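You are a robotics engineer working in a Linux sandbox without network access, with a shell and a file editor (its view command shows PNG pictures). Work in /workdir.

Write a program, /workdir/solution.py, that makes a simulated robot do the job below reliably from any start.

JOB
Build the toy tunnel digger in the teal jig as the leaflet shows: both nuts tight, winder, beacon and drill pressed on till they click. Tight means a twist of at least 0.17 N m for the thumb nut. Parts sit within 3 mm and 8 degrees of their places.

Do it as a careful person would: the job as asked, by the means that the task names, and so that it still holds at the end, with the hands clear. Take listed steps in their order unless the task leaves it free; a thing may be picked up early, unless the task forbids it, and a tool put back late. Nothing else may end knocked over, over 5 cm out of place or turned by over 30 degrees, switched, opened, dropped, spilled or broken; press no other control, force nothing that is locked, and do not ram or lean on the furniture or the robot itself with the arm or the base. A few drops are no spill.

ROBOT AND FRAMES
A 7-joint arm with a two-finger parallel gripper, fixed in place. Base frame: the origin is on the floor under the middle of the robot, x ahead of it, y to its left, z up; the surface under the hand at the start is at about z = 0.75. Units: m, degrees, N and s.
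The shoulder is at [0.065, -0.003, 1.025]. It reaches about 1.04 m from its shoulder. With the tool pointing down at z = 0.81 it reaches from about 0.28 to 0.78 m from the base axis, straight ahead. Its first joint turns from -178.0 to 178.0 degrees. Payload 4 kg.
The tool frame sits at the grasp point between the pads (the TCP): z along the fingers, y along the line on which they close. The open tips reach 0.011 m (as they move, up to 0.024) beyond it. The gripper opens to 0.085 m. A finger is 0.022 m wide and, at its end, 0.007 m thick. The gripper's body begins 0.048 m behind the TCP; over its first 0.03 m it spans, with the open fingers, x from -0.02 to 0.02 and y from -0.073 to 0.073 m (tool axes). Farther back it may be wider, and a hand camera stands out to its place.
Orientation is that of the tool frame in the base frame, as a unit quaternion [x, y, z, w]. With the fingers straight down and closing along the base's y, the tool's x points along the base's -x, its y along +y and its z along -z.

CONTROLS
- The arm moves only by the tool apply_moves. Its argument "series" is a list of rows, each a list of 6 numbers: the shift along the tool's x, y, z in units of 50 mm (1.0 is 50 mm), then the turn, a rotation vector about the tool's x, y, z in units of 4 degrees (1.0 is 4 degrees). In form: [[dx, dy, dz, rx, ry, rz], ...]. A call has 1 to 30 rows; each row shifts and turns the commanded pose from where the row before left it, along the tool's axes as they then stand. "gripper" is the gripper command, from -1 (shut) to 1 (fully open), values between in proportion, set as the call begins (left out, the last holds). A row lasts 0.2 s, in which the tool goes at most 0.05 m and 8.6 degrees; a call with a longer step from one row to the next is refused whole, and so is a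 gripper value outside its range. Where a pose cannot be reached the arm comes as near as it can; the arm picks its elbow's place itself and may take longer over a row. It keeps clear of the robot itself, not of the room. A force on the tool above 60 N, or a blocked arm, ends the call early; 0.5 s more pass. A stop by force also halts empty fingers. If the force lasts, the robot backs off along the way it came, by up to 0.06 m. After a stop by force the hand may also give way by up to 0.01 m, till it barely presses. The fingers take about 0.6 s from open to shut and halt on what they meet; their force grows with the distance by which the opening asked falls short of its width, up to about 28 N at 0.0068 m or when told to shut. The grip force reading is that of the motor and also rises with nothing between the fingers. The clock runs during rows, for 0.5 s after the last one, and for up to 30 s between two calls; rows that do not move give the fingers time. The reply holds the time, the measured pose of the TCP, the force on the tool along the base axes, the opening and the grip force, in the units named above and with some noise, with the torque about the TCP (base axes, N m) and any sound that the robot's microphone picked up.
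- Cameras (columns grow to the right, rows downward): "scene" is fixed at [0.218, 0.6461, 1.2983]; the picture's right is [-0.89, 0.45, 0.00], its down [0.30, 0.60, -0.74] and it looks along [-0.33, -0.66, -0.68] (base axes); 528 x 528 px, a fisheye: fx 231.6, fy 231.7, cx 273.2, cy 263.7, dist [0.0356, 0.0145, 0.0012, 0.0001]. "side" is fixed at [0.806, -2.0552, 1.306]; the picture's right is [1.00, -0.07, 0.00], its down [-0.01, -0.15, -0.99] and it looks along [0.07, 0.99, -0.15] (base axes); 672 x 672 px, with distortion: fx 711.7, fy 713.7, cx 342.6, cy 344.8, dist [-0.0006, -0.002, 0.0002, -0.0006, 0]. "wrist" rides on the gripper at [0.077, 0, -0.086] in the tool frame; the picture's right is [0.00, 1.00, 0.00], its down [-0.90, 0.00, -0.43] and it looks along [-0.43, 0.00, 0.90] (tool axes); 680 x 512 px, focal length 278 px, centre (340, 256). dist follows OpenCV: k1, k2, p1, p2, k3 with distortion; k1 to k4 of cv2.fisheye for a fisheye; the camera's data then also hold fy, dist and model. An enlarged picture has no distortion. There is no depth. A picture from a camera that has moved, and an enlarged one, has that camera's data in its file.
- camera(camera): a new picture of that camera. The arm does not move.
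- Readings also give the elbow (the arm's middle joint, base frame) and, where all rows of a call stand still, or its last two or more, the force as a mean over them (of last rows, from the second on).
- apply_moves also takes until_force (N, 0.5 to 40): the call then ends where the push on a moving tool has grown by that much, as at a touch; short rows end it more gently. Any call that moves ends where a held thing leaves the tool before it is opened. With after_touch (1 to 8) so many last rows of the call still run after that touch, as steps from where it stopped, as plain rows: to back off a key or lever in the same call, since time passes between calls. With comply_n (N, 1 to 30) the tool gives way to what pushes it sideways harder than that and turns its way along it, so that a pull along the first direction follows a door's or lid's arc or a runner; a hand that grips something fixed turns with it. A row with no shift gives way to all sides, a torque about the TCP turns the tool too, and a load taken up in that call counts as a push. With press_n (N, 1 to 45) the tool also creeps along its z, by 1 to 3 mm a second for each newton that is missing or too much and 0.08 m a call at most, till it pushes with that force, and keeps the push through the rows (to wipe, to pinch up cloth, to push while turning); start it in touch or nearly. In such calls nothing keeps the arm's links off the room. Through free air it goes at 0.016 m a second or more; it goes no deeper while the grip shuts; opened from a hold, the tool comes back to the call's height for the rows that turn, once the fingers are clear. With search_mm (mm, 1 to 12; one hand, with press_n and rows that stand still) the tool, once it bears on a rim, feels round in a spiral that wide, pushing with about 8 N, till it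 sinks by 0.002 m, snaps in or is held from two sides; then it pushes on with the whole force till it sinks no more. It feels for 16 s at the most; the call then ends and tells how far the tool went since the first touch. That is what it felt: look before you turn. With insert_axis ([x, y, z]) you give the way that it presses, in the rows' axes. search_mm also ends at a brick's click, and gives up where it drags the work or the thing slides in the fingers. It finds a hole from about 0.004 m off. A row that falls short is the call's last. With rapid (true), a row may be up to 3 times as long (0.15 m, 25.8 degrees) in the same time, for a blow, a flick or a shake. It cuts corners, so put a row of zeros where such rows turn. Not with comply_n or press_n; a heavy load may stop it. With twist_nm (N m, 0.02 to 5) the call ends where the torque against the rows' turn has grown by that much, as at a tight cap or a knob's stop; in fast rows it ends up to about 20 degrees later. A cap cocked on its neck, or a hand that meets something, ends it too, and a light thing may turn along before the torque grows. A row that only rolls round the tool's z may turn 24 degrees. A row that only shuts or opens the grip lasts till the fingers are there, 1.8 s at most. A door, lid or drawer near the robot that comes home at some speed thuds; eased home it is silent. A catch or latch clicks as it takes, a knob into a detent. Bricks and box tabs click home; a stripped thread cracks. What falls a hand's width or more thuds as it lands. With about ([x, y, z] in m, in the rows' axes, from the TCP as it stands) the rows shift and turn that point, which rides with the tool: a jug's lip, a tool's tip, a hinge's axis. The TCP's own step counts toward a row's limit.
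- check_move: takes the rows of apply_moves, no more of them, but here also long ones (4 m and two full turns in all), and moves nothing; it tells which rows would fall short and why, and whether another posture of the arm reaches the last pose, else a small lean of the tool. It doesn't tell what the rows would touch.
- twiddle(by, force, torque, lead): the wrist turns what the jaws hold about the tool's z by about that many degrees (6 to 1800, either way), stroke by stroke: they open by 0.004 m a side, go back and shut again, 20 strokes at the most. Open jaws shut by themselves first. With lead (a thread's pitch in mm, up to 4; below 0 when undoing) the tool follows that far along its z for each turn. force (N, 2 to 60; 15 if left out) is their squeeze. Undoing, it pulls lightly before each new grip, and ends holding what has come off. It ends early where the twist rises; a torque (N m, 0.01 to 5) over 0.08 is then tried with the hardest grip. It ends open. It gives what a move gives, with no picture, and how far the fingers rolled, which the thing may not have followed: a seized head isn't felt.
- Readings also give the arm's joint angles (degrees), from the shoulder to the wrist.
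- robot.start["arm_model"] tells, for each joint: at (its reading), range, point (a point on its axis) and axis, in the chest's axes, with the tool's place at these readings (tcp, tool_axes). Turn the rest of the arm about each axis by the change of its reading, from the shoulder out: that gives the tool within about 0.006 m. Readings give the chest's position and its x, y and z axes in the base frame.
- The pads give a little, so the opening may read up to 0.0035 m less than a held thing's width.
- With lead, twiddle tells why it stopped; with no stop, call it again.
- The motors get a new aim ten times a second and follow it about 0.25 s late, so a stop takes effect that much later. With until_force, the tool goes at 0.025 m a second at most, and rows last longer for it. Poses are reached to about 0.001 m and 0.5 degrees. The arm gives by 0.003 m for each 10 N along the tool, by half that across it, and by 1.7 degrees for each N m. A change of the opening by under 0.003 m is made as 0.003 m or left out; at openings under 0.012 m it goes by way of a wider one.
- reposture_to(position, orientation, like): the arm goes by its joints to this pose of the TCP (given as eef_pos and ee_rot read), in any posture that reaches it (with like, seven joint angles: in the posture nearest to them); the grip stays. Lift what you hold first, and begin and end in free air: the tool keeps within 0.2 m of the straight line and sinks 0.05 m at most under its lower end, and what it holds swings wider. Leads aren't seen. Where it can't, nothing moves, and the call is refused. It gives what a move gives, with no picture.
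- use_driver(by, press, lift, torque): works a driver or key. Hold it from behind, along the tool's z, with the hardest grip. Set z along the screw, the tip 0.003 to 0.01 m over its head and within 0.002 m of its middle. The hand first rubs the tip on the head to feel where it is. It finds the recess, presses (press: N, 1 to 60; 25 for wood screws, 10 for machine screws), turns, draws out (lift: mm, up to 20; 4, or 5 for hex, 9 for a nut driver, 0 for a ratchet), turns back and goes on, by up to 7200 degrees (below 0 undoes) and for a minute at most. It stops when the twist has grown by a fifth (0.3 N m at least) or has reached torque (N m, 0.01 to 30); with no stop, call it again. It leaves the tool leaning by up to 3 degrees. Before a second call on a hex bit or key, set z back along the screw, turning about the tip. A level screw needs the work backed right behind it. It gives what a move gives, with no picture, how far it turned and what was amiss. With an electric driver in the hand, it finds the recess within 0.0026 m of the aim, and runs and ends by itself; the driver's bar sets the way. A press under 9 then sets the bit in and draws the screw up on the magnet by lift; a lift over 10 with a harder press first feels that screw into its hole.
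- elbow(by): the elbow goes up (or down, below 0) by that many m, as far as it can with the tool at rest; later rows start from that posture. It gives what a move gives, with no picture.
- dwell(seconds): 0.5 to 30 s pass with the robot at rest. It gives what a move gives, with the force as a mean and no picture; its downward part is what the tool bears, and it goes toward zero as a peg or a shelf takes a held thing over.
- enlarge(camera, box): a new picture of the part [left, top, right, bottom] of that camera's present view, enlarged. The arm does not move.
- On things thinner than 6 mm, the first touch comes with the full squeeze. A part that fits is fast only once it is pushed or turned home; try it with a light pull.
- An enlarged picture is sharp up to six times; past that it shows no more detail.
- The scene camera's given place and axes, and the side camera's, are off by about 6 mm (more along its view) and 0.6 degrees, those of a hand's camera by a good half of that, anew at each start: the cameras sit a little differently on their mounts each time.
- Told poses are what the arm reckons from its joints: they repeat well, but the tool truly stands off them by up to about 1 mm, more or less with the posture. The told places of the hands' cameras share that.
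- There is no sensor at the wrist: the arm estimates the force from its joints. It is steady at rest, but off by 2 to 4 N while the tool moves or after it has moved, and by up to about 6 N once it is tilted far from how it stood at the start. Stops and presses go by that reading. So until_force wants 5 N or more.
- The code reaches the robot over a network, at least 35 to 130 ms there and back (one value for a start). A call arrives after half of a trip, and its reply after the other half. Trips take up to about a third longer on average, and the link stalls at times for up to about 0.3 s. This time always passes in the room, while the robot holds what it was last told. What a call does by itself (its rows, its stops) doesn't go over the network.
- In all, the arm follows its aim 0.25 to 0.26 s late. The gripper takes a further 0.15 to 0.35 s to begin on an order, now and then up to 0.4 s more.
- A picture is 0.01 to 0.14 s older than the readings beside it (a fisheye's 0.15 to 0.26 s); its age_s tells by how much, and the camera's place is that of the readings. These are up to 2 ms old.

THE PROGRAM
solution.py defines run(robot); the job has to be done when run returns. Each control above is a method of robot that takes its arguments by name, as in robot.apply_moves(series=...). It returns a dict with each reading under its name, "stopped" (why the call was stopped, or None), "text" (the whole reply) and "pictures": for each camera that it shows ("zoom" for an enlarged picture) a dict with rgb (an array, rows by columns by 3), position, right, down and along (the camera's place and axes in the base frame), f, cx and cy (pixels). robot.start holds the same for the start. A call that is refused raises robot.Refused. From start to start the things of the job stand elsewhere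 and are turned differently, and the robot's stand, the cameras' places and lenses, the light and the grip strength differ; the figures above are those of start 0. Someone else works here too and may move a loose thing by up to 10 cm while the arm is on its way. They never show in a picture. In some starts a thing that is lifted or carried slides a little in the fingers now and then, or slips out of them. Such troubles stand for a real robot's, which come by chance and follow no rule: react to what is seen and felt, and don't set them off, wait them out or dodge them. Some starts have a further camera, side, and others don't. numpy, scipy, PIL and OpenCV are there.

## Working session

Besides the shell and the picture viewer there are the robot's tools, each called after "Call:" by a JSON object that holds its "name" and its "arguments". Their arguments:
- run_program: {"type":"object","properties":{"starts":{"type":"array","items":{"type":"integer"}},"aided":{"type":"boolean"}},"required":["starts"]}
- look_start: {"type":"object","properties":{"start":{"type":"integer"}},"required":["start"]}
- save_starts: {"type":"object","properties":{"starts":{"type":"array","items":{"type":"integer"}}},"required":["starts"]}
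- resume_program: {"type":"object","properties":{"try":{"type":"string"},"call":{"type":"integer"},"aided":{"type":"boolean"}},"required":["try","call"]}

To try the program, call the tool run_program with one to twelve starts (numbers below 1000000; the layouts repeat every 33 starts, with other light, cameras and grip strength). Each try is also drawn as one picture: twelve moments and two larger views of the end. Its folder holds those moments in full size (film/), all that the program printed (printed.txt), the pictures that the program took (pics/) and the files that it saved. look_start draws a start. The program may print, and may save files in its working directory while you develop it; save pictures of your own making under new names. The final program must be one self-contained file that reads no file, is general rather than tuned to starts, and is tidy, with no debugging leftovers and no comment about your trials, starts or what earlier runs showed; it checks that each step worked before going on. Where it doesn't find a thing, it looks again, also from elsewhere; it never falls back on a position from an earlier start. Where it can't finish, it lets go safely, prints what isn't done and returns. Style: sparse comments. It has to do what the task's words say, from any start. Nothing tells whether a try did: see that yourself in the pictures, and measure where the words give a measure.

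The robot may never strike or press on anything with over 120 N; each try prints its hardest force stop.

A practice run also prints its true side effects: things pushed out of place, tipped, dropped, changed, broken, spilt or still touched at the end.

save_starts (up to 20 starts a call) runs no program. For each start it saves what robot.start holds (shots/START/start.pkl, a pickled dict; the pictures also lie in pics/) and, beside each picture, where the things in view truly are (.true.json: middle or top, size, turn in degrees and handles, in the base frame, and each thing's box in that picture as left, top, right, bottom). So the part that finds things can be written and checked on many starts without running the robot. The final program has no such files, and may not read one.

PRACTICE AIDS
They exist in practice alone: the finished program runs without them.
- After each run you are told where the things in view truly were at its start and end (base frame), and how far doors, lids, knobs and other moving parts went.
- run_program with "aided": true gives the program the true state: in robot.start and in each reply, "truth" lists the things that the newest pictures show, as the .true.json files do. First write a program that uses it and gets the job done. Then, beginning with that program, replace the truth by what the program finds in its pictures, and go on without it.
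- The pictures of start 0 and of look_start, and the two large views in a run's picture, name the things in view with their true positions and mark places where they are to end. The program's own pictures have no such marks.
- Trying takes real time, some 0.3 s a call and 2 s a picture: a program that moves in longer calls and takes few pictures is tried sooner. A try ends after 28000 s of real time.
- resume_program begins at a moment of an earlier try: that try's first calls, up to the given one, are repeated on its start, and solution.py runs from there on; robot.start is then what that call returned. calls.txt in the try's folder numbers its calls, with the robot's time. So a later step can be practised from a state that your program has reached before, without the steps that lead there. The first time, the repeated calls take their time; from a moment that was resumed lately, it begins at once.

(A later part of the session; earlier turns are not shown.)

Call:
{"name": "run_program", "arguments": {"starts": [27,35,33,34,37,39,40,41,43,45,46,47]}}

```text
start 27: the program ran to its end; ended at 1119 s after 643 calls; force stops 0; side effects: none; picture: runs/028_start27/film.png
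truly, at the start (base frame, m): black chassis middle [0.438, 0.569, 0.784], turned 38.0 degrees; wheel axle middle [0.288, 0.482, 0.777], turned -60.0 degrees; wheel axle middle [0.365, 0.408, 0.777], turned -60.0 degrees; white motor middle [0.248, 0.386, 0.782], turned 75.0 degrees; red gear middle [0.387, 0.177, 0.761], turned -40.0 degrees; blue gear middle [0.478, 0.168, 0.761], turned -133.0 degrees; green shaft middle [0.432, 0.237, 0.772], turned 58.0 degrees; yellow shell middle [0.746, 0.108, 0.77], turned -47.0 degrees; exhaust pipe middle [0.491, 0.046, 0.773], turned 60.0 degrees; exhaust pipe middle [0.634, -0.043, 0.773], turned 97.0 degrees; red seat middle [0.86, 0.004, 0.765], turned -56.0 degrees; orange cab middle [0.549, 0.106, 0.774], turned 35.0 degrees; thumb nut middle [0.604, 0.144, 0.757], turned 85.0 degrees; thumb nut middle [0.445, 0.132, 0.757], turned -17.0 degrees; blue beacon middle [0.692, -0.093, 0.76], turned 53.0 degrees; silver winder middle [0.756, -0.096, 0.766], turned -60.0 degrees
truly, at the end (base frame, m): black chassis middle [0.54, 0.273, 0.812], turned -45.0 degrees; wheel axle middle [0.589, 0.228, 0.792], turned 136.0 degrees; wheel axle middle [0.492, 0.319, 0.792], turned 136.0 degrees; white motor middle [0.511, 0.302, 0.814], turned -45.0 degrees; red gear middle [0.54, 0.274, 0.809], turned -87.0 degrees; blue gear middle [0.564, 0.25, 0.809], turned 172.0 degrees; green shaft middle [0.601, 0.213, 0.816], turned 49.0 degrees; yellow shell middle [0.54, 0.273, 0.828], turned -44.0 degrees; exhaust pipe middle [0.567, 0.273, 0.857], turned 16.0 degrees; exhaust pipe middle [0.541, 0.247, 0.857], turned 54.0 degrees; red seat middle [0.581, 0.234, 0.849], turned -44.0 degrees; orange cab middle [0.58, 0.235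, 0.858], turned -44.0 degrees; thumb nut middle [0.54, 0.273, 0.841], turned 93.0 degrees; thumb nut middle [0.482, 0.331, 0.841], turned -72.0 degrees; blue beacon middle [0.58, 0.235, 0.886], turned 98.0 degrees; silver winder middle [0.511, 0.302, 0.851], turned -44.0 degrees
left []

start 35: the program ran to its end; ended at 972 s after 580 calls; force stops 0; side effects: none; picture: runs/028_start35/film.png
truly, at the start (base frame, m): black chassis middle [0.4, 0.719, 0.784], turned -154.0 degrees; wheel axle middle [0.2, 0.59, 0.777], turned -46.0 degrees; wheel axle middle [0.293, 0.559, 0.777], turned -58.0 degrees; white motor middle [0.122, 0.508, 0.782], turned -100.0 degrees; red gear middle [0.303, 0.457, 0.761], turned 37.0 degrees; blue gear middle [0.414, 0.314, 0.761], turned -68.0 degrees; green shaft middle [0.317, 0.314, 0.772], turned 64.0 degrees; yellow shell middle [0.679, 0.267, 0.77], turned -41.0 degrees; exhaust pipe middle [0.589, 0.068, 0.773], turned -176.0 degrees; exhaust pipe middle [0.463, 0.211, 0.773], turned -103.0 degrees; red seat middle [0.715, -0.027, 0.765], turned 91.0 degrees; orange cab middle [0.543, 0.118, 0.774], turned 167.0 degrees; thumb nut middle [0.45, 0.269, 0.757], turned 161.0 degrees; thumb nut middle [0.686, 0.1, 0.757], turned 63.0 degrees; blue beacon middle [0.735, 0.041, 0.76], turned 32.0 degrees; silver winder middle [0.779, 0.076, 0.766], turned -75.0 degrees
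truly, at the end (base frame, m): black chassis middle [0.469, 0.414, 0.812], turned -45.0 degrees; wheel axle middle [0.517, 0.368, 0.792], turned 135.0 degrees; wheel axle middle [0.422, 0.461, 0.792], turned -44.0 degrees; white motor middle [0.441, 0.441, 0.814], turned -45.0 degrees; red gear middle [0.47, 0.414, 0.809], turned -48.0 degrees; blue gear middle [0.493, 0.391, 0.809], turned -112.0 degrees; green shaft middle [0.531, 0.354, 0.816], turned 49.0 degrees; yellow shell middle [0.47, 0.413, 0.828], turned -45.0 degrees; exhaust pipe middle [0.471, 0.387, 0.857], turned 137.0 degrees; exhaust pipe middle [0.496, 0.414, 0.857], turned -178.0 degrees; red seat middle [0.51, 0.375, 0.849], turned -45.0 degrees; orange cab middle [0.51, 0.374, 0.858], turned -135.0 degrees; thumb nut middle [0.469, 0.414, 0.841], turned -131.0 degrees; thumb nut middle [0.411, 0.472, 0.841], turned 73.0 degrees; blue beacon middle [0.51, 0.374, 0.886], turned 78.0 degrees; silver winder middle [0.441, 0.441, 0.851], turned -46.0 degrees
left []

start 33: the program ran to its end; ended at 1036 s after 598 calls; force stops 0; side effects: none; picture: runs/028_start33/film.png
truly, at the start (base frame, m): black chassis middle [0.268, 0.834, 0.784], turned -171.0 degrees; wheel axle middle [0.111, 0.724, 0.777], turned -54.0 degrees; wheel axle middle [0.158, 0.637, 0.777], turned -54.0 degrees; white motor middle [0.058, 0.65, 0.782], turned -49.0 degrees; red gear middle [0.231, 0.577, 0.761], turned 28.0 degrees; blue gear middle [0.271, 0.659, 0.761], turned 176.0 degrees; green shaft middle [0.217, 0.48, 0.772], turned 37.0 degrees; yellow shell middle [0.745, 0.424, 0.77], turned -151.0 degrees; exhaust pipe middle [0.39, 0.394, 0.773], turned 77.0 degrees;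 exhaust pipe middle [0.683, 0.204, 0.773], turned -155.0 degrees; red seat middle [0.538, 0.198, 0.765], turned -5.0 degrees; orange cab middle [0.594, 0.266, 0.774], turned 95.0 degrees; thumb nut middle [0.315, 0.374, 0.757], turned -78.0 degrees; thumb nut middle [0.336, 0.431, 0.757], turned 73.0 degrees; blue beacon middle [0.602, 0.17, 0.76], turned 70.0 degrees; silver winder middle [0.565, 0.473, 0.766], turned 68.0 degrees
truly, at the end (base frame, m): black chassis middle [0.399, 0.556, 0.812], turned -44.0 degrees; wheel axle middle [0.447, 0.51, 0.792], turned -44.0 degrees; wheel axle middle [0.351, 0.601, 0.792], turned -43.0 degrees; white motor middle [0.37, 0.583, 0.814], turned -44.0 degrees; red gear middle [0.399, 0.556, 0.809], turned 75.0 degrees; blue gear middle [0.422, 0.533, 0.809], turned -162.0 degrees; green shaft middle [0.461, 0.496, 0.816], turned 54.0 degrees; yellow shell middle [0.399, 0.554, 0.828], turned -44.0 degrees; exhaust pipe middle [0.426, 0.554, 0.857], turned 169.0 degrees; exhaust pipe middle [0.401, 0.528, 0.857], turned -35.0 degrees; red seat middle [0.439, 0.515, 0.849], turned -44.0 degrees; orange cab middle [0.44, 0.516, 0.858], turned 136.0 degrees; thumb nut middle [0.34, 0.612, 0.841], turned -120.0 degrees; thumb nut middle [0.399, 0.556, 0.841], turned 126.0 degrees; blue beacon middle [0.44, 0.516, 0.886], turned 116.0 degrees; silver winder middle [0.37, 0.583, 0.851], turned 136.0 degrees
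left []

start 34: the program ran to its end; ended at 1043 s after 595 calls; force stops 0; side effects: none; picture: runs/028_start34/film.png
truly, at the start (base frame, m): black chassis middle [0.228, 0.791, 0.784], turned 133.0 degrees; wheel axle middle [0.136, 0.737, 0.777], turned -45.0 degrees; wheel axle middle [0.19, 0.648, 0.777], turned -34.0 degrees; white motor middle [0.065, 0.646, 0.782], turned 136.0 degrees; red gear middle [0.366, 0.347, 0.761], turned -116.0 degrees; blue gear middle [0.109, 0.595, 0.761], turned 4.0 degrees; green shaft middle [0.202, 0.488, 0.772], turned 21.0 degrees; yellow shell middle [0.728, 0.348, 0.77], turned -36.0 degrees; exhaust pipe middle [0.305, 0.403, 0.773], turned -154.0 degrees; exhaust pipe middle [0.647, 0.264, 0.773], turned 58.0 degrees; red seat middle [0.463, 0.421, 0.765], turned 117.0 degrees; orange cab middle [0.63, 0.175, 0.774], turned 136.0 degrees; thumb nut middle [0.316, 0.461, 0.757], turned 68.0 degrees; thumb nut middle [0.398, 0.423, 0.757], turned -171.0 degrees; blue beacon middle [0.438, 0.328, 0.76], turned -2.0 degrees; silver winder middle [0.564, 0.445, 0.766], turned 58.0 degrees
truly, at the end (base frame, m): black chassis middle [0.4, 0.556, 0.812], turned -45.0 degrees; wheel axle middle [0.446, 0.51, 0.792], turned -44.0 degrees; wheel axle middle [0.352, 0.603, 0.792], turned -44.0 degrees; white motor middle [0.371, 0.585, 0.814], turned 135.0 degrees; red gear middle [0.399, 0.556, 0.809], turned -46.0 degrees; blue gear middle [0.422, 0.533, 0.809], turned 17.0 degrees; green shaft middle [0.46, 0.496, 0.816], turned 53.0 degrees; yellow shell middle [0.4, 0.556, 0.828], turned -45.0 degrees; exhaust pipe middle [0.427, 0.555, 0.857], turned -79.0 degrees; exhaust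 pipe middle [0.401, 0.529, 0.857], turned 164.0 degrees; red seat middle [0.44, 0.516, 0.849], turned -45.0 degrees; orange cab middle [0.44, 0.517, 0.858], turned 135.0 degrees; thumb nut middle [0.4, 0.556, 0.841], turned 120.0 degrees; thumb nut middle [0.342, 0.614, 0.841], turned 165.0 degrees; blue beacon middle [0.44, 0.517, 0.886], turned 18.0 degrees; silver winder middle [0.371, 0.585, 0.851], turned 135.0 degrees
left []

start 37: the program ran to its end; ended at 998 s after 574 calls; force stops 0; side effects: none; picture: runs/028_start37/film.png
truly, at the start (base frame, m): black chassis middle [0.742, 0.511, 0.784], turned 6.0 degrees; wheel axle middle [0.521, 0.533, 0.777], turned -103.0 degrees; wheel axle middle [0.604, 0.384, 0.777], turned -86.0 degrees; white motor middle [0.438, 0.421, 0.782], turned -180.0 degrees; red gear middle [0.455, 0.333, 0.761], turned 134.0 degrees; blue gear middle [0.505, 0.263, 0.761], turned 173.0 degrees; green shaft middle [0.433, 0.222, 0.772], turned -23.0 degrees; yellow shell middle [0.451, -0.205, 0.77], turned 84.0 degrees; exhaust pipe middle [0.66, 0.073, 0.773], turned 59.0 degrees; exhaust pipe middle [0.445, -0.035, 0.773], turned -16.0 degrees; red seat middle [0.838, -0.066, 0.765], turned 117.0 degrees; orange cab middle [0.584, -0.275, 0.774], turned -118.0 degrees; thumb nut middle [0.543, 0.14, 0.757], turned 130.0 degrees; thumb nut middle [0.56, -0.144, 0.757], turned -167.0 degrees; blue beacon middle [0.84, -0.116, 0.76], turned 6.0 degrees; silver winder middle [0.647, -0.171, 0.766], turned 27.0 degrees
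truly, at the end (base frame, m): black chassis middle [0.625, 0.211, 0.812], turned -90.0 degrees; wheel axle middle [0.626, 0.145, 0.792], turned -89.0 degrees; wheel axle middle [0.625, 0.277, 0.792], turned -89.0 degrees; white motor middle [0.625, 0.25, 0.814], turned -90.0 degrees; red gear middle [0.626, 0.21, 0.809], turned 170.0 degrees; blue gear middle [0.626, 0.177, 0.809], turned -157.0 degrees; green shaft middle [0.626, 0.125, 0.816], turned 2.0 degrees; yellow shell middle [0.625, 0.21, 0.828], turned -90.0 degrees; exhaust pipe middle [0.643, 0.191, 0.857], turned 179.0 degrees; exhaust pipe middle [0.606, 0.19, 0.857], turned 114.0 degrees; red seat middle [0.626, 0.154, 0.849], turned -90.0 degrees; orange cab middle [0.626, 0.155, 0.858], turned 0.0 degrees; thumb nut middle [0.625, 0.211, 0.841], turned 176.0 degrees; thumb nut middle [0.625, 0.293, 0.841], turned -169.0 degrees; blue beacon middle [0.626, 0.155, 0.886], turned 7.0 degrees; silver winder middle [0.625, 0.25, 0.851], turned 90.0 degrees
left []

start 39: the program ran to its end; ended at 1096 s after 640 calls; force stops 0; side effects: none; picture: runs/028_start39/film.png
truly, at the start (base frame, m): black chassis middle [0.313, 0.624, 0.784], turned -42.0 degrees; wheel axle middle [0.207, 0.593, 0.777], turned -54.0 degrees; wheel axle middle [0.211, 0.471, 0.777], turned -53.0 degrees; white motor middle [0.135, 0.533, 0.782], turned -36.0 degrees; red gear middle [0.345, 0.351, 0.761], turned -8.0 degrees; blue gear middle [0.407, 0.304, 0.761], turned 24.0 degrees; green shaft middle [0.304, 0.299, 0.772], turned 44.0 degrees; yellow shell middle [0.676, 0.25, 0.77], turned -40.0 degrees; exhaust pipe middle [0.399, 0.239, 0.773], turned 118.0 degrees; exhaust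 pipe middle [0.591, 0.104, 0.773], turned -29.0 degrees; red seat middle [0.754, 0.3, 0.765], turned 133.0 degrees; orange cab middle [0.775, 0.077, 0.774], turned -167.0 degrees; thumb nut middle [0.691, 0.131, 0.757], turned 117.0 degrees; thumb nut middle [0.433, 0.206, 0.757], turned -88.0 degrees; blue beacon middle [0.714, 0.034, 0.76], turned 177.0 degrees; silver winder middle [0.593, 0.387, 0.766], turned -48.0 degrees
truly, at the end (base frame, m): black chassis middle [0.47, 0.414, 0.812], turned -44.0 degrees; wheel axle middle [0.517, 0.368, 0.792], turned 137.0 degrees; wheel axle middle [0.422, 0.46, 0.792], turned -44.0 degrees; white motor middle [0.44, 0.442, 0.814], turned -44.0 degrees; red gear middle [0.47, 0.415, 0.809], turned -105.0 degrees; blue gear middle [0.493, 0.392, 0.809], turned -34.0 degrees; green shaft middle [0.532, 0.355, 0.816], turned 49.0 degrees; yellow shell middle [0.471, 0.414, 0.828], turned -44.0 degrees; exhaust pipe middle [0.497, 0.415, 0.857], turned 45.0 degrees; exhaust pipe middle [0.472, 0.388, 0.857], turned -87.0 degrees; red seat middle [0.511, 0.375, 0.849], turned -43.0 degrees; orange cab middle [0.512, 0.376, 0.858], turned 136.0 degrees; thumb nut middle [0.411, 0.471, 0.841], turned 111.0 degrees; thumb nut middle [0.47, 0.414, 0.841], turned -154.0 degrees; blue beacon middle [0.512, 0.376, 0.886], turned -137.0 degrees; silver winder middle [0.44, 0.442, 0.851], turned 137.0 degrees
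left []

start 40: the program ran to its end; ended at 925 s after 527 calls; force stops 0; side effects: none; picture: runs/028_start40/film.png
truly, at the start (base frame, m): black chassis middle [0.273, 0.74, 0.784], turned -49.0 degrees; wheel axle middle [0.154, 0.71, 0.777], turned -54.0 degrees; wheel axle middle [0.226, 0.597, 0.777], turned -18.0 degrees; white motor middle [0.109, 0.602, 0.782], turned -165.0 degrees; red gear middle [0.152, 0.532, 0.761], turned -1.0 degrees; blue gear middle [0.38, 0.451, 0.761], turned 35.0 degrees; green shaft middle [0.285, 0.443, 0.772], turned 7.0 degrees; yellow shell middle [0.773, 0.339, 0.77], turned 50.0 degrees; exhaust pipe middle [0.525, 0.527, 0.773], turned 56.0 degrees; exhaust pipe middle [0.335, 0.37, 0.773], turned 59.0 degrees; red seat middle [0.436, 0.238, 0.765], turned 39.0 degrees; orange cab middle [0.735, 0.113, 0.774], turned 1.0 degrees; thumb nut middle [0.484, 0.271, 0.757], turned -28.0 degrees; thumb nut middle [0.433, 0.311, 0.757], turned -106.0 degrees; blue beacon middle [0.631, 0.167, 0.76], turned 42.0 degrees; silver winder middle [0.629, 0.356, 0.766], turned -119.0 degrees
truly, at the end (base frame, m): black chassis middle [0.435, 0.521, 0.812], turned -45.0 degrees; wheel axle middle [0.483, 0.476, 0.792], turned -44.0 degrees; wheel axle middle [0.386, 0.566, 0.792], turned -44.0 degrees; white motor middle [0.406, 0.548, 0.814], turned -45.0 degrees; red gear middle [0.435, 0.521, 0.809], turned 35.0 degrees; blue gear middle [0.458, 0.497, 0.809], turned 68.0 degrees; green shaft middle [0.495, 0.461, 0.816], turned 46.0 degrees; yellow shell middle [0.434, 0.521, 0.828], turned -44.0 degrees; exhaust pipe middle [0.461, 0.521, 0.857], turned 116.0 degrees; exhaust pipe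 middle [0.434, 0.495, 0.857], turned 135.0 degrees; red seat middle [0.474, 0.482, 0.849], turned -46.0 degrees; orange cab middle [0.474, 0.482, 0.858], turned 45.0 degrees; thumb nut middle [0.376, 0.578, 0.841], turned -34.0 degrees; thumb nut middle [0.435, 0.521, 0.841], turned -34.0 degrees; blue beacon middle [0.474, 0.482, 0.886], turned 73.0 degrees; silver winder middle [0.406, 0.548, 0.851], turned -45.0 degrees
left []

start 41: the program ran to its end; ended at 1049 s after 611 calls; force stops 0; side effects: none; picture: runs/028_start41/film.png
truly, at the start (base frame, m): black chassis middle [0.239, 0.674, 0.784], turned -43.0 degrees; wheel axle middle [0.124, 0.643, 0.777], turned -39.0 degrees; wheel axle middle [0.194, 0.584, 0.777], turned -45.0 degrees; white motor middle [0.161, 0.48, 0.782], turned 88.0 degrees; red gear middle [0.051, 0.568, 0.761], turned -156.0 degrees; blue gear middle [0.259, 0.504, 0.761], turned -25.0 degrees; green shaft middle [0.267, 0.404, 0.772], turned 48.0 degrees; yellow shell middle [0.758, 0.341, 0.77], turned -102.0 degrees; exhaust pipe middle [0.345, 0.393, 0.773], turned -47.0 degrees; exhaust pipe middle [0.387, 0.342, 0.773], turned -2.0 degrees; red seat middle [0.546, 0.409, 0.765], turned -55.0 degrees; orange cab middle [0.502, 0.164, 0.774], turned 145.0 degrees; thumb nut middle [0.383, 0.261, 0.757], turned 51.0 degrees; thumb nut middle [0.305, 0.335, 0.757], turned -24.0 degrees; blue beacon middle [0.427, 0.323, 0.76], turned -64.0 degrees; silver winder middle [0.644, 0.157, 0.766], turned -169.0 degrees
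truly, at the end (base frame, m): black chassis middle [0.399, 0.485, 0.812], turned -44.0 degrees; wheel axle middle [0.448, 0.44, 0.792], turned -43.0 degrees; wheel axle middle [0.351, 0.53, 0.792], turned -43.0 degrees; white motor middle [0.37, 0.513, 0.814], turned 137.0 degrees; red gear middle [0.399, 0.486, 0.809], turned -65.0 degrees; blue gear middle [0.423, 0.463, 0.809], turned 17.0 degrees; green shaft middle [0.461, 0.426, 0.816], turned 56.0 degrees; yellow shell middle [0.4, 0.485, 0.828], turned -43.0 degrees; exhaust pipe middle [0.427, 0.485, 0.857], turned 28.0 degrees; exhaust pipe middle [0.402, 0.459, 0.857], turned 99.0 degrees; red seat middle [0.441, 0.446, 0.849], turned -43.0 degrees; orange cab middle [0.442, 0.447, 0.858], turned 137.0 degrees; thumb nut middle [0.34, 0.542, 0.841], turned 23.0 degrees; thumb nut middle [0.399, 0.485, 0.841], turned 24.0 degrees; blue beacon middle [0.442, 0.447, 0.886], turned -31.0 degrees; silver winder middle [0.37, 0.513, 0.851], turned -43.0 degrees
left []

start 43: the program ran to its end; ended at 1319 s after 794 calls; force stops 0; side effects: none; picture: runs/028_start43/film.png
truly, at the start (base frame, m): black chassis middle [0.501, 0.575, 0.784], turned 9.0 degrees; wheel axle middle [0.36, 0.485, 0.777], turned -62.0 degrees; wheel axle middle [0.392, 0.379, 0.777], turned -37.0 degrees; white motor middle [0.236, 0.388, 0.782], turned -57.0 degrees; red gear middle [0.334, 0.319, 0.761], turned 125.0 degrees; blue gear middle [0.432, 0.274, 0.761], turned -2.0 degrees; green shaft middle [0.504, 0.207, 0.772], turned 54.0 degrees; yellow shell middle [0.817, 0.12, 0.77], turned -48.0 degrees; exhaust pipe middle [0.595, 0.199, 0.773], turned -138.0 degrees; exhaust pipe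 middle [0.667, -0.051, 0.773], turned -135.0 degrees; red seat middle [0.504, 0.109, 0.765], turned -26.0 degrees; orange cab middle [0.908, 0.161, 0.774], turned -95.0 degrees; thumb nut middle [0.551, 0.135, 0.757], turned -85.0 degrees; thumb nut middle [0.688, 0.153, 0.757], turned -2.0 degrees; blue beacon middle [0.769, -0.106, 0.76], turned 106.0 degrees; silver winder middle [0.62, 0.103, 0.766], turned -82.0 degrees
truly, at the end (base frame, m): black chassis middle [0.612, 0.272, 0.812], turned -45.0 degrees; wheel axle middle [0.658, 0.225, 0.792], turned 133.0 degrees; wheel axle middle [0.565, 0.32, 0.792], turned -45.0 degrees; white motor middle [0.584, 0.301, 0.815], turned 135.0 degrees; red gear middle [0.612, 0.272, 0.809], turned 50.0 degrees; blue gear middle [0.636, 0.248, 0.809], turned -62.0 degrees; green shaft middle [0.672, 0.211, 0.816], turned 44.0 degrees; yellow shell middle [0.611, 0.272, 0.831], turned -46.0 degrees; exhaust pipe middle [0.595, 0.199, 0.773], turned -138.0 degrees; exhaust pipe middle [0.667, -0.051, 0.773], turned -135.0 degrees; red seat middle [0.562, 0.128, 0.765], turned 15.0 degrees; orange cab middle [0.908, 0.161, 0.774], turned -95.0 degrees; thumb nut middle [0.554, 0.331, 0.842], turned 177.0 degrees; thumb nut middle [0.612, 0.272, 0.844], turned 176.0 degrees; blue beacon middle [0.769, -0.106, 0.76], turned 106.0 degrees; silver winder middle [0.583, 0.302, 0.852], turned 134.0 degrees
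^^^^^^^^^^^
  File "solution.py", line 1924, in persist
    raise Lost(reason)
<run_path>.Lost: the seat does not go in

left ['seat', 'cab', 'beacon', 'pipe', 'pipe', 'drill']

start 45: the program ran to its end; ended at 990 s after 556 calls; force stops 0; side effects: none; picture: runs/028_start45/film.png
truly, at the start (base frame, m): black chassis middle [0.292, 0.722, 0.784], turned 142.0 degrees; wheel axle middle [0.113, 0.655, 0.777], turned -30.0 degrees; wheel axle middle [0.256, 0.617, 0.777], turned -43.0 degrees; white motor middle [0.184, 0.567, 0.782], turned 179.0 degrees; red gear middle [0.202, 0.481, 0.761], turned 25.0 degrees; blue gear middle [0.389, 0.456, 0.761], turned 102.0 degrees; green shaft middle [0.276, 0.494, 0.772], turned 48.0 degrees; yellow shell middle [0.75, 0.339, 0.77], turned 149.0 degrees; exhaust pipe middle [0.464, 0.373, 0.773], turned -28.0 degrees; exhaust pipe middle [0.559, 0.493, 0.773], turned -177.0 degrees; red seat middle [0.616, 0.18, 0.765], turned 110.0 degrees; orange cab middle [0.746, 0.176, 0.774], turned 127.0 degrees; thumb nut middle [0.464, 0.28, 0.757], turned -121.0 degrees; thumb nut middle [0.533, 0.226, 0.757], turned 14.0 degrees; blue beacon middle [0.653, 0.218, 0.76], turned -46.0 degrees; silver winder middle [0.407, 0.385, 0.766], turned 97.0 degrees
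truly, at the end (base frame, m): black chassis middle [0.435, 0.521, 0.812], turned -45.0 degrees; wheel axle middle [0.483, 0.475, 0.792], turned -45.0 degrees; wheel axle middle [0.387, 0.567, 0.792], turned -44.0 degrees; white motor middle [0.406, 0.55, 0.814], turned -45.0 degrees; red gear middle [0.435, 0.521, 0.809], turned 76.0 degrees; blue gear middle [0.459, 0.498, 0.809], turned 145.0 degrees; green shaft middle [0.495, 0.461, 0.816], turned 48.0 degrees; yellow shell middle [0.435, 0.521, 0.828], turned -45.0 degrees; exhaust pipe middle [0.436, 0.495, 0.857], turned 62.0 degrees; exhaust pipe middle [0.462, 0.521, 0.857], turned -85.0 degrees; red seat middle [0.474, 0.482, 0.849], turned -45.0 degrees; orange cab middle [0.474, 0.483, 0.858], turned -135.0 degrees; thumb nut middle [0.435, 0.521, 0.841], turned -37.0 degrees; thumb nut middle [0.376, 0.579, 0.841], turned 8.0 degrees; blue beacon middle [0.474, 0.483, 0.886], turned -16.0 degrees; silver winder middle [0.406, 0.55, 0.851], turned 135.0 degrees
left []

start 46: the program ran to its end; ended at 1008 s after 567 calls; force stops 0; side effects: none; picture: runs/028_start46/film.png
truly, at the start (base frame, m): black chassis middle [0.224, 0.637, 0.784], turned 140.0 degrees; wheel axle middle [0.064, 0.619, 0.777], turned -33.0 degrees; wheel axle middle [0.136, 0.545, 0.777], turned -42.0 degrees; white motor middle [0.042, 0.514, 0.782], turned 94.0 degrees; red gear middle [0.284, 0.41, 0.761], turned -112.0 degrees; blue gear middle [0.194, 0.775, 0.761], turned -83.0 degrees; green shaft middle [0.2, 0.413, 0.772], turned 39.0 degrees; yellow shell middle [0.583, 0.286, 0.77], turned -45.0 degrees; exhaust pipe middle [0.358, 0.308, 0.773], turned -156.0 degrees; exhaust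 pipe middle [0.586, 0.18, 0.773], turned 151.0 degrees; red seat middle [0.489, 0.365, 0.765], turned -144.0 degrees; orange cab middle [0.369, 0.233, 0.774], turned -43.0 degrees; thumb nut middle [0.3, 0.334, 0.757], turned 116.0 degrees; thumb nut middle [0.232, 0.297, 0.757], turned 54.0 degrees; blue beacon middle [0.696, 0.322, 0.76], turned 13.0 degrees; silver winder middle [0.609, 0.041, 0.766], turned -24.0 degrees
truly, at the end (base frame, m): black chassis middle [0.364, 0.449, 0.812], turned -44.0 degrees; wheel axle middle [0.411, 0.403, 0.792], turned -43.0 degrees; wheel axle middle [0.317, 0.496, 0.792], turned -44.0 degrees; white motor middle [0.335, 0.478, 0.814], turned 136.0 degrees; red gear middle [0.364, 0.45, 0.809], turned -47.0 degrees; blue gear middle [0.388, 0.427, 0.809], turned -34.0 degrees; green shaft middle [0.425, 0.39, 0.816], turned 49.0 degrees; yellow shell middle [0.364, 0.449, 0.828], turned -44.0 degrees; exhaust pipe middle [0.391, 0.449, 0.857], turned -66.0 degrees; exhaust pipe middle [0.365, 0.422, 0.857], turned -88.0 degrees; red seat middle [0.404, 0.409, 0.849], turned -44.0 degrees; orange cab middle [0.405, 0.411, 0.858], turned -44.0 degrees; thumb nut middle [0.364, 0.449, 0.841], turned 164.0 degrees; thumb nut middle [0.305, 0.507, 0.841], turned -36.0 degrees; blue beacon middle [0.405, 0.411, 0.886], turned 14.0 degrees; silver winder middle [0.335, 0.478, 0.851], turned 136.0 degrees
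left []

start 47: the program ran to its end; ended at 1062 s after 625 calls; force stops 0; side effects: none; picture: runs/028_start47/film.png
truly, at the start (base frame, m): black chassis middle [0.435, 0.588, 0.784], turned -109.0 degrees; wheel axle middle [0.29, 0.458, 0.777], turned -54.0 degrees; wheel axle middle [0.427, 0.386, 0.777], turned -44.0 degrees; white motor middle [0.24, 0.386, 0.782], turned 149.0 degrees; red gear middle [0.348, 0.191, 0.761], turned 39.0 degrees; blue gear middle [0.471, 0.173, 0.761], turned -19.0 degrees; green shaft middle [0.405, 0.247, 0.772], turned 31.0 degrees; yellow shell middle [0.898, 0.115, 0.77], turned 126.0 degrees; exhaust pipe middle [0.564, -0.012, 0.773], turned 8.0 degrees; exhaust pipe middle [0.545, 0.075, 0.773], turned 77.0 degrees; red seat middle [0.711, -0.046, 0.765], turned 155.0 degrees; orange cab middle [0.705, -0.129, 0.774], turned -130.0 degrees; thumb nut middle [0.518, 0.112, 0.757], turned -146.0 degrees; thumb nut middle [0.707, 0.198, 0.757], turned 107.0 degrees; blue beacon middle [0.763, -0.021, 0.76], turned -176.0 degrees; silver winder middle [0.752, 0.121, 0.766], turned -85.0 degrees
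truly, at the end (base frame, m): black chassis middle [0.54, 0.272, 0.812], turned -44.0 degrees; wheel axle middle [0.587, 0.226, 0.792], turned 136.0 degrees; wheel axle middle [0.492, 0.318, 0.792], turned 136.0 degrees; white motor middle [0.512, 0.301, 0.814], turned -44.0 degrees; red gear middle [0.54, 0.273, 0.809], turned -25.0 degrees; blue gear middle [0.563, 0.25, 0.809], turned -59.0 degrees; green shaft middle [0.601, 0.212, 0.816], turned 54.0 degrees; yellow shell middle [0.54, 0.271, 0.828], turned -45.0 degrees; exhaust pipe middle [0.54, 0.245, 0.857], turned -39.0 degrees; exhaust pipe middle [0.567, 0.271, 0.857], turned 19.0 degrees; red seat middle [0.58, 0.232, 0.849], turned -45.0 degrees; orange cab middle [0.581, 0.232, 0.858], turned -135.0 degrees; thumb nut middle [0.54, 0.272, 0.844], turned 108.0 degrees; thumb nut middle [0.481, 0.33, 0.841], turned 115.0 degrees; blue beacon middle [0.581, 0.232, 0.886], turned -145.0 degrees; silver winder middle [0.512, 0.301, 0.851], turned 135.0 degrees
left []
```

```bash
cd /workdir/runs; awk '/=== step 7/,/=== step 11/' 028_start47/log.txt | cut -c1-250
```

```text
170 === step 7 shell clock 305.40 real 565.29
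170 plan shell 9.69 3.60 1.18 0.68 False tilt 24.00 roll 38.90
173 inspect shell (0.79 0.05 0.41 0.05) 768 moved (-0.9 -0.794 0.00) 0.0377
183 hold 0.75 (0.448 0.536 0.168) -2.50 | 0.642 (0.04 0.607 0.2) -1.90 | 0.488 (2.10 0.7 -0.5) -4.50 | w 8.00 
188 plan shell 2.23 0.00 0.0487 0.184 True tilt 0.00 roll 19.48
191 inspect shell (0.82 0.03 0.47 0.03) 764 moved (0.578 -0.375 0.00) 0.439
199 toy chassis 0.00 0.00 0 (-0.00 -0.00 0.00) 4.17e-15
199 hold 0.806 (0.723 -0.381 -0.083) 0.4 | 0.628 (0.226 -0.377 -0.458) 0.1 | 0.63 (0.78 -0.387 -0.749) -0.00 | w 56.00 
201 toy chassis 0.5 0.498 432 (0.197 0.452 0.00) 0.059
201 hold 0.762 (0.164 0.217 -0.081) 0.3 | 0.683 (0.159 0.215 -0.90) -0.4 | 0.605 (0.204 0.218 -0.94) -0.4 | w 56.00 
201 support chassis 0.534 427 (0.013 0.008 0.00) -0.00308 tilt 0.687 posture (0.5 57.90 -71.70 0.6 0.2)
205 insert (0.4 0.5 6.40) force (0.013 0.707 0.7) ()
206   pushed (1.10 0.3 5.20) force (-0.4 0.1 -1.30) ()
207   pushed (-0.8 0.7 4.80) force (-1.10 -0.4 1.30) ()
211 toy chassis 0.465 0.0842 60 (-0.112 -0.351 0.00) -0.388
211 placed shell 0.413 0.438 721 (-0.476 -0.488 0.2) 0.0055 free 0.81 (0.4 0.3 3.90) (0.1 -2.10 0.5)
211 === step 8 nut clock 377.60 real 672.76
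211 plan nut 2.97 0.00 0.0716 0.899 True tilt 0.00 roll -28.64
214 inspect nut (0.67) 150 moved (-0.639 -0.396 0.00) 2.28e-09
221 toy shell 0.359 0.443 258 (-1.90 1.50 0.00) 0.857
221 hold 0.799 (-0.533 -0.245 -0.006) -0.2 | 0.693 (-0.017 -0.278 -0.781) -0.00 | 0.62 (-0.201 -0.299 -0.556) -0.00 | w 24.80 
221 peg 0.544 80 (2.70 -0.9 0.00)
223 toy shell 0.474 0.52 320 (0.21 0.183 0.00) -0.521
223 hold 0.763 (0.124 0.19 -0.005) 0.2 | 0.68 (0.034 0.169 -0.095) 0.6 | 0.587 (0.494 0.169 -0.594) 0.4 | w 24.80 
223 peg 0.534 80 (2.50 -1.30 0.00)
227 insert (0.1 -0.4 5.70) force (-1.40 0.4 0.7) ()
231 toy shell 0.547 0.58 213 (0.793 -0.321 0.00) 0.591
231 placed nut 0.86 0.86 153 (-0.276 0.371 0.02) -1.26e-09 free 0.867 (-0.074 0.332 0.351) (-0.247 -0.153 0.00)
268 stroke 5 180 136.66 h 3.32 at (1.10 -0.3 -3.50) w 24.80 F (0.5 0.00 -1.10) (-0.14 0.12 0.03) () stopped in row 11: the torque grew by the amount asked; the commanded pose is now the measured one
274 stroke 6 180 59.02 h 3.16 at (0.2 0.00 -3.30) w 24.00 F (0.3 -0.5 -1.20) (0.00 0.06 0.07) () stopped in row 5: the torque grew by the amount asked; the commanded pose is now the measured one
280 stroke 7 180 54.87 h 3.00 at (0.3 0.2 -3.20) w 24.00 F (-0.3 -0.5 -0.2) (-0.12 -0.08 0.09) () stopped in row 5: the torque grew by the amount asked; the commanded pose is now the measured one
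286 stroke 8 180 24.02 h 2.94 at (0.9 -0.6 -3.10) w 24.00 F (1.30 -0.5 0.7) (-0.29 0.18 -0.16) () stopped in row 3: the torque grew by the amount asked; the commanded pose is now the measured one
298 stroke 10 180 15.72 h 2.39 at (0.3 -0.4 -2.30) w 24.40 F (1.30 -0.3 -0.5) (-0.32 0.19 -0.07) () stopped in row 3: the torque grew by the amount asked; the commanded pose is now the measured one
304 stroke 11 180 15.82 h 2.35 at (0.7 -0.7 -2.40) w 23.60 F (0.5 -0.7 -0.7) (-0.13 -0.01 -0.08) () stopped in row 3: the torque grew by the amount asked; the commanded pose is now the measured one
310 stroke 12 180 24.53 h 2.28 at (0.7 0.00 -2.30) w 24.00 F (-0.6 1.00 0.4) (-0.43 -0.19 0.1) () stopped in row 3: the torque grew by the amount asked; the commanded pose is now the measured one
316 stroke 13 180 6.65 h 2.26 at (0.9 -0.4 -2.30) w 24.80 F (-0.4 0.3 0.2) (-0.34 -0.19 -0.09) () stopped in row 2: the torque grew by the amount asked; the commanded pose is now the measured one
322 stroke 14 180 29.94 h 2.18 at (-0.3 -0.4 -2.80) w 24.00 F (1.10 -0.3 0.1) (-0.16 0.16 -0.11) () stopped in row 3: the torque grew by the amount asked; the commanded pose is now the measured one
328 stroke 15 180 6.39 h 2.16 at (-0.00 -0.4 -2.40) w 24.80 F (0.5 1.00 -0.4) (-0.37 0.25 -0.09) () stopped in row 2: the torque grew by the amount asked; the commanded pose is now the measured one
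331 toy shell 0.208 0.373 280 (3.40 -2.20 0.00) -0.258
331 placed nut 0.174 0.703 120 (-2.30 2.40 0.00) -6.07e-11 free 0.862 (-3.90 2.50 3.10) (-0.102 -0.674 -0.00)
331 === step 9 nut clock 557.30 real 975.13
331 plan nut 2.49 0.00 0.0487 0.44 True tilt 0.00 roll -1.98
334 inspect nut (0.62) 153 moved (-1.20 -0.7 0.00) 1.86e-09
341 toy shell 0.693 0.681 266 (-1.10 0.4 0.00) -0.721
341 hold 0.836 (-0.071 0.667 -0.008) -0.2 | 0.73 (0.028 0.645 -0.292) 0.1 | 0.644 (0.352 0.731 -0.641) -0.1 | w 24.80 
341 peg 0.743 80 (-0.498 0.748 -0.00)
344 insert (0.2 0.1 5.60) force (-1.50 0.5 1.30) ()
348 toy shell 0.773 0.774 206 (0.031 0.828 0.00) -0.433
348 placed nut 0.776 0.776 150 (0.076 -0.532 0.028) 8.87e-10 free 0.787 (-0.009 -0.089 0.864) (0.041 0.412 -0.00)
419 stroke 11 180 172.14 h 0.222 at (0.7 0.00 -1.00) w 23.60 F (0.00 1.10 1.40) (-0.37 0.11 -0.06) () stopped in row 13: the torque grew by the amount asked; the commanded pose is now the measured one
425 stroke 12 180 65.67 h 0.0394 at (-0.247 -0.808 -0.712) w 24.80 F (-1.20 0.7 -0.1) (-0.56 0.11 0.00) () stopped in row 7: the torque grew by the amount asked; the commanded pose is now the measured one
431 stroke 13 180 27.56 h 0.00 at (1.20 0.6 -0.6) w 24.40 F (-1.70 -0.9 1.40) (-0.22 0.00 -0.03) () stopped in row 4: the torque grew by the amount asked; the commanded pose is now the measured one
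437 stroke 14 180 99.31 h 0.00 at (0.318 0.041 0.088) w 24.40 F (-0.4 -0.5 0.2) (-0.22 0.04 -0.01) () stopped in row 9: the torque grew by the amount asked; the commanded pose is now the measured one
449 stroke 16 180 1.72 h 0.00 at (0.95 -0.737 -0.412) w 24.80 F (-3.00 -0.1 1.90) (-0.47 0.05 -0.13) () stopped in row 2: the torque grew by the amount asked; the commanded pose is now the measured one
455 stroke 17 180 26.75 h 0.00 at (0.247 0.96 0.588) w 24.40 F (-1.70 -0.9 0.8) (-0.06 -0.23 0.01) () stopped in row 3: the torque grew by the amount asked; the commanded pose is now the measured one
461 stroke 18 180 4.08 h 0.00 at (-0.53 -0.667 -0.91) w 24.80 F (-1.50 -0.9 1.80) (-0.3 0.3 -0.09) () stopped in row 2: the torque grew by the amount asked; the commanded pose is now the measured one
464 toy shell 0.899 0.895 205 (-0.048 -0.096 0.00) 0.762
464 placed nut 0.843 0.847 120 (-0.095 -0.578 0.02) 8.32e-10 free 0.829 (-0.194 -0.441 0.497) (0.694 -0.623 -0.003)
464 === step 10 winder clock 784.30 real 1337.68
464 plan winder 3.31 0.00 0.894 0.42 True tilt 0.00 roll 85.79
467 inspect winder (0.84 0.35) 192 moved (-0.488 -0.257 -0.00) 0.559
476 toy shell 0.889 0.89 149 (0.141 -0.385 0.00) 0.0484
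476 hold 0.597 (0.506 0.035 0.004) 0.4 | 0.538 (0.003 0.082 0.622) 0.6 | 0.404 (-3.10 -0.00 -1.00) 5.20 | w 5.20 
476 peg 0.454 45 (-0.7 1.20 0.00)
479 insert (0.5 0.2 1.30) force (-0.8 -0.1 1.60) ()
480 press 10 (0.5 0.6 1.40) ()
481 press 16 (0.5 1.00 1.40) ()
482 press 22 (0.324 0.855 0.347) (heard: snap)
486 toy shell 0.93 0.93 114 (0.002 0.471 0.00) -0.196
486 placed winder 0.637 0.635 216 (0.252 -0.027 0.015) -0.00664 free 0.626 (0.6 0.00 1.00) (0.1 1.10 -0.00)
486 === step 11 seat clock 820.80 real 1392.79
```

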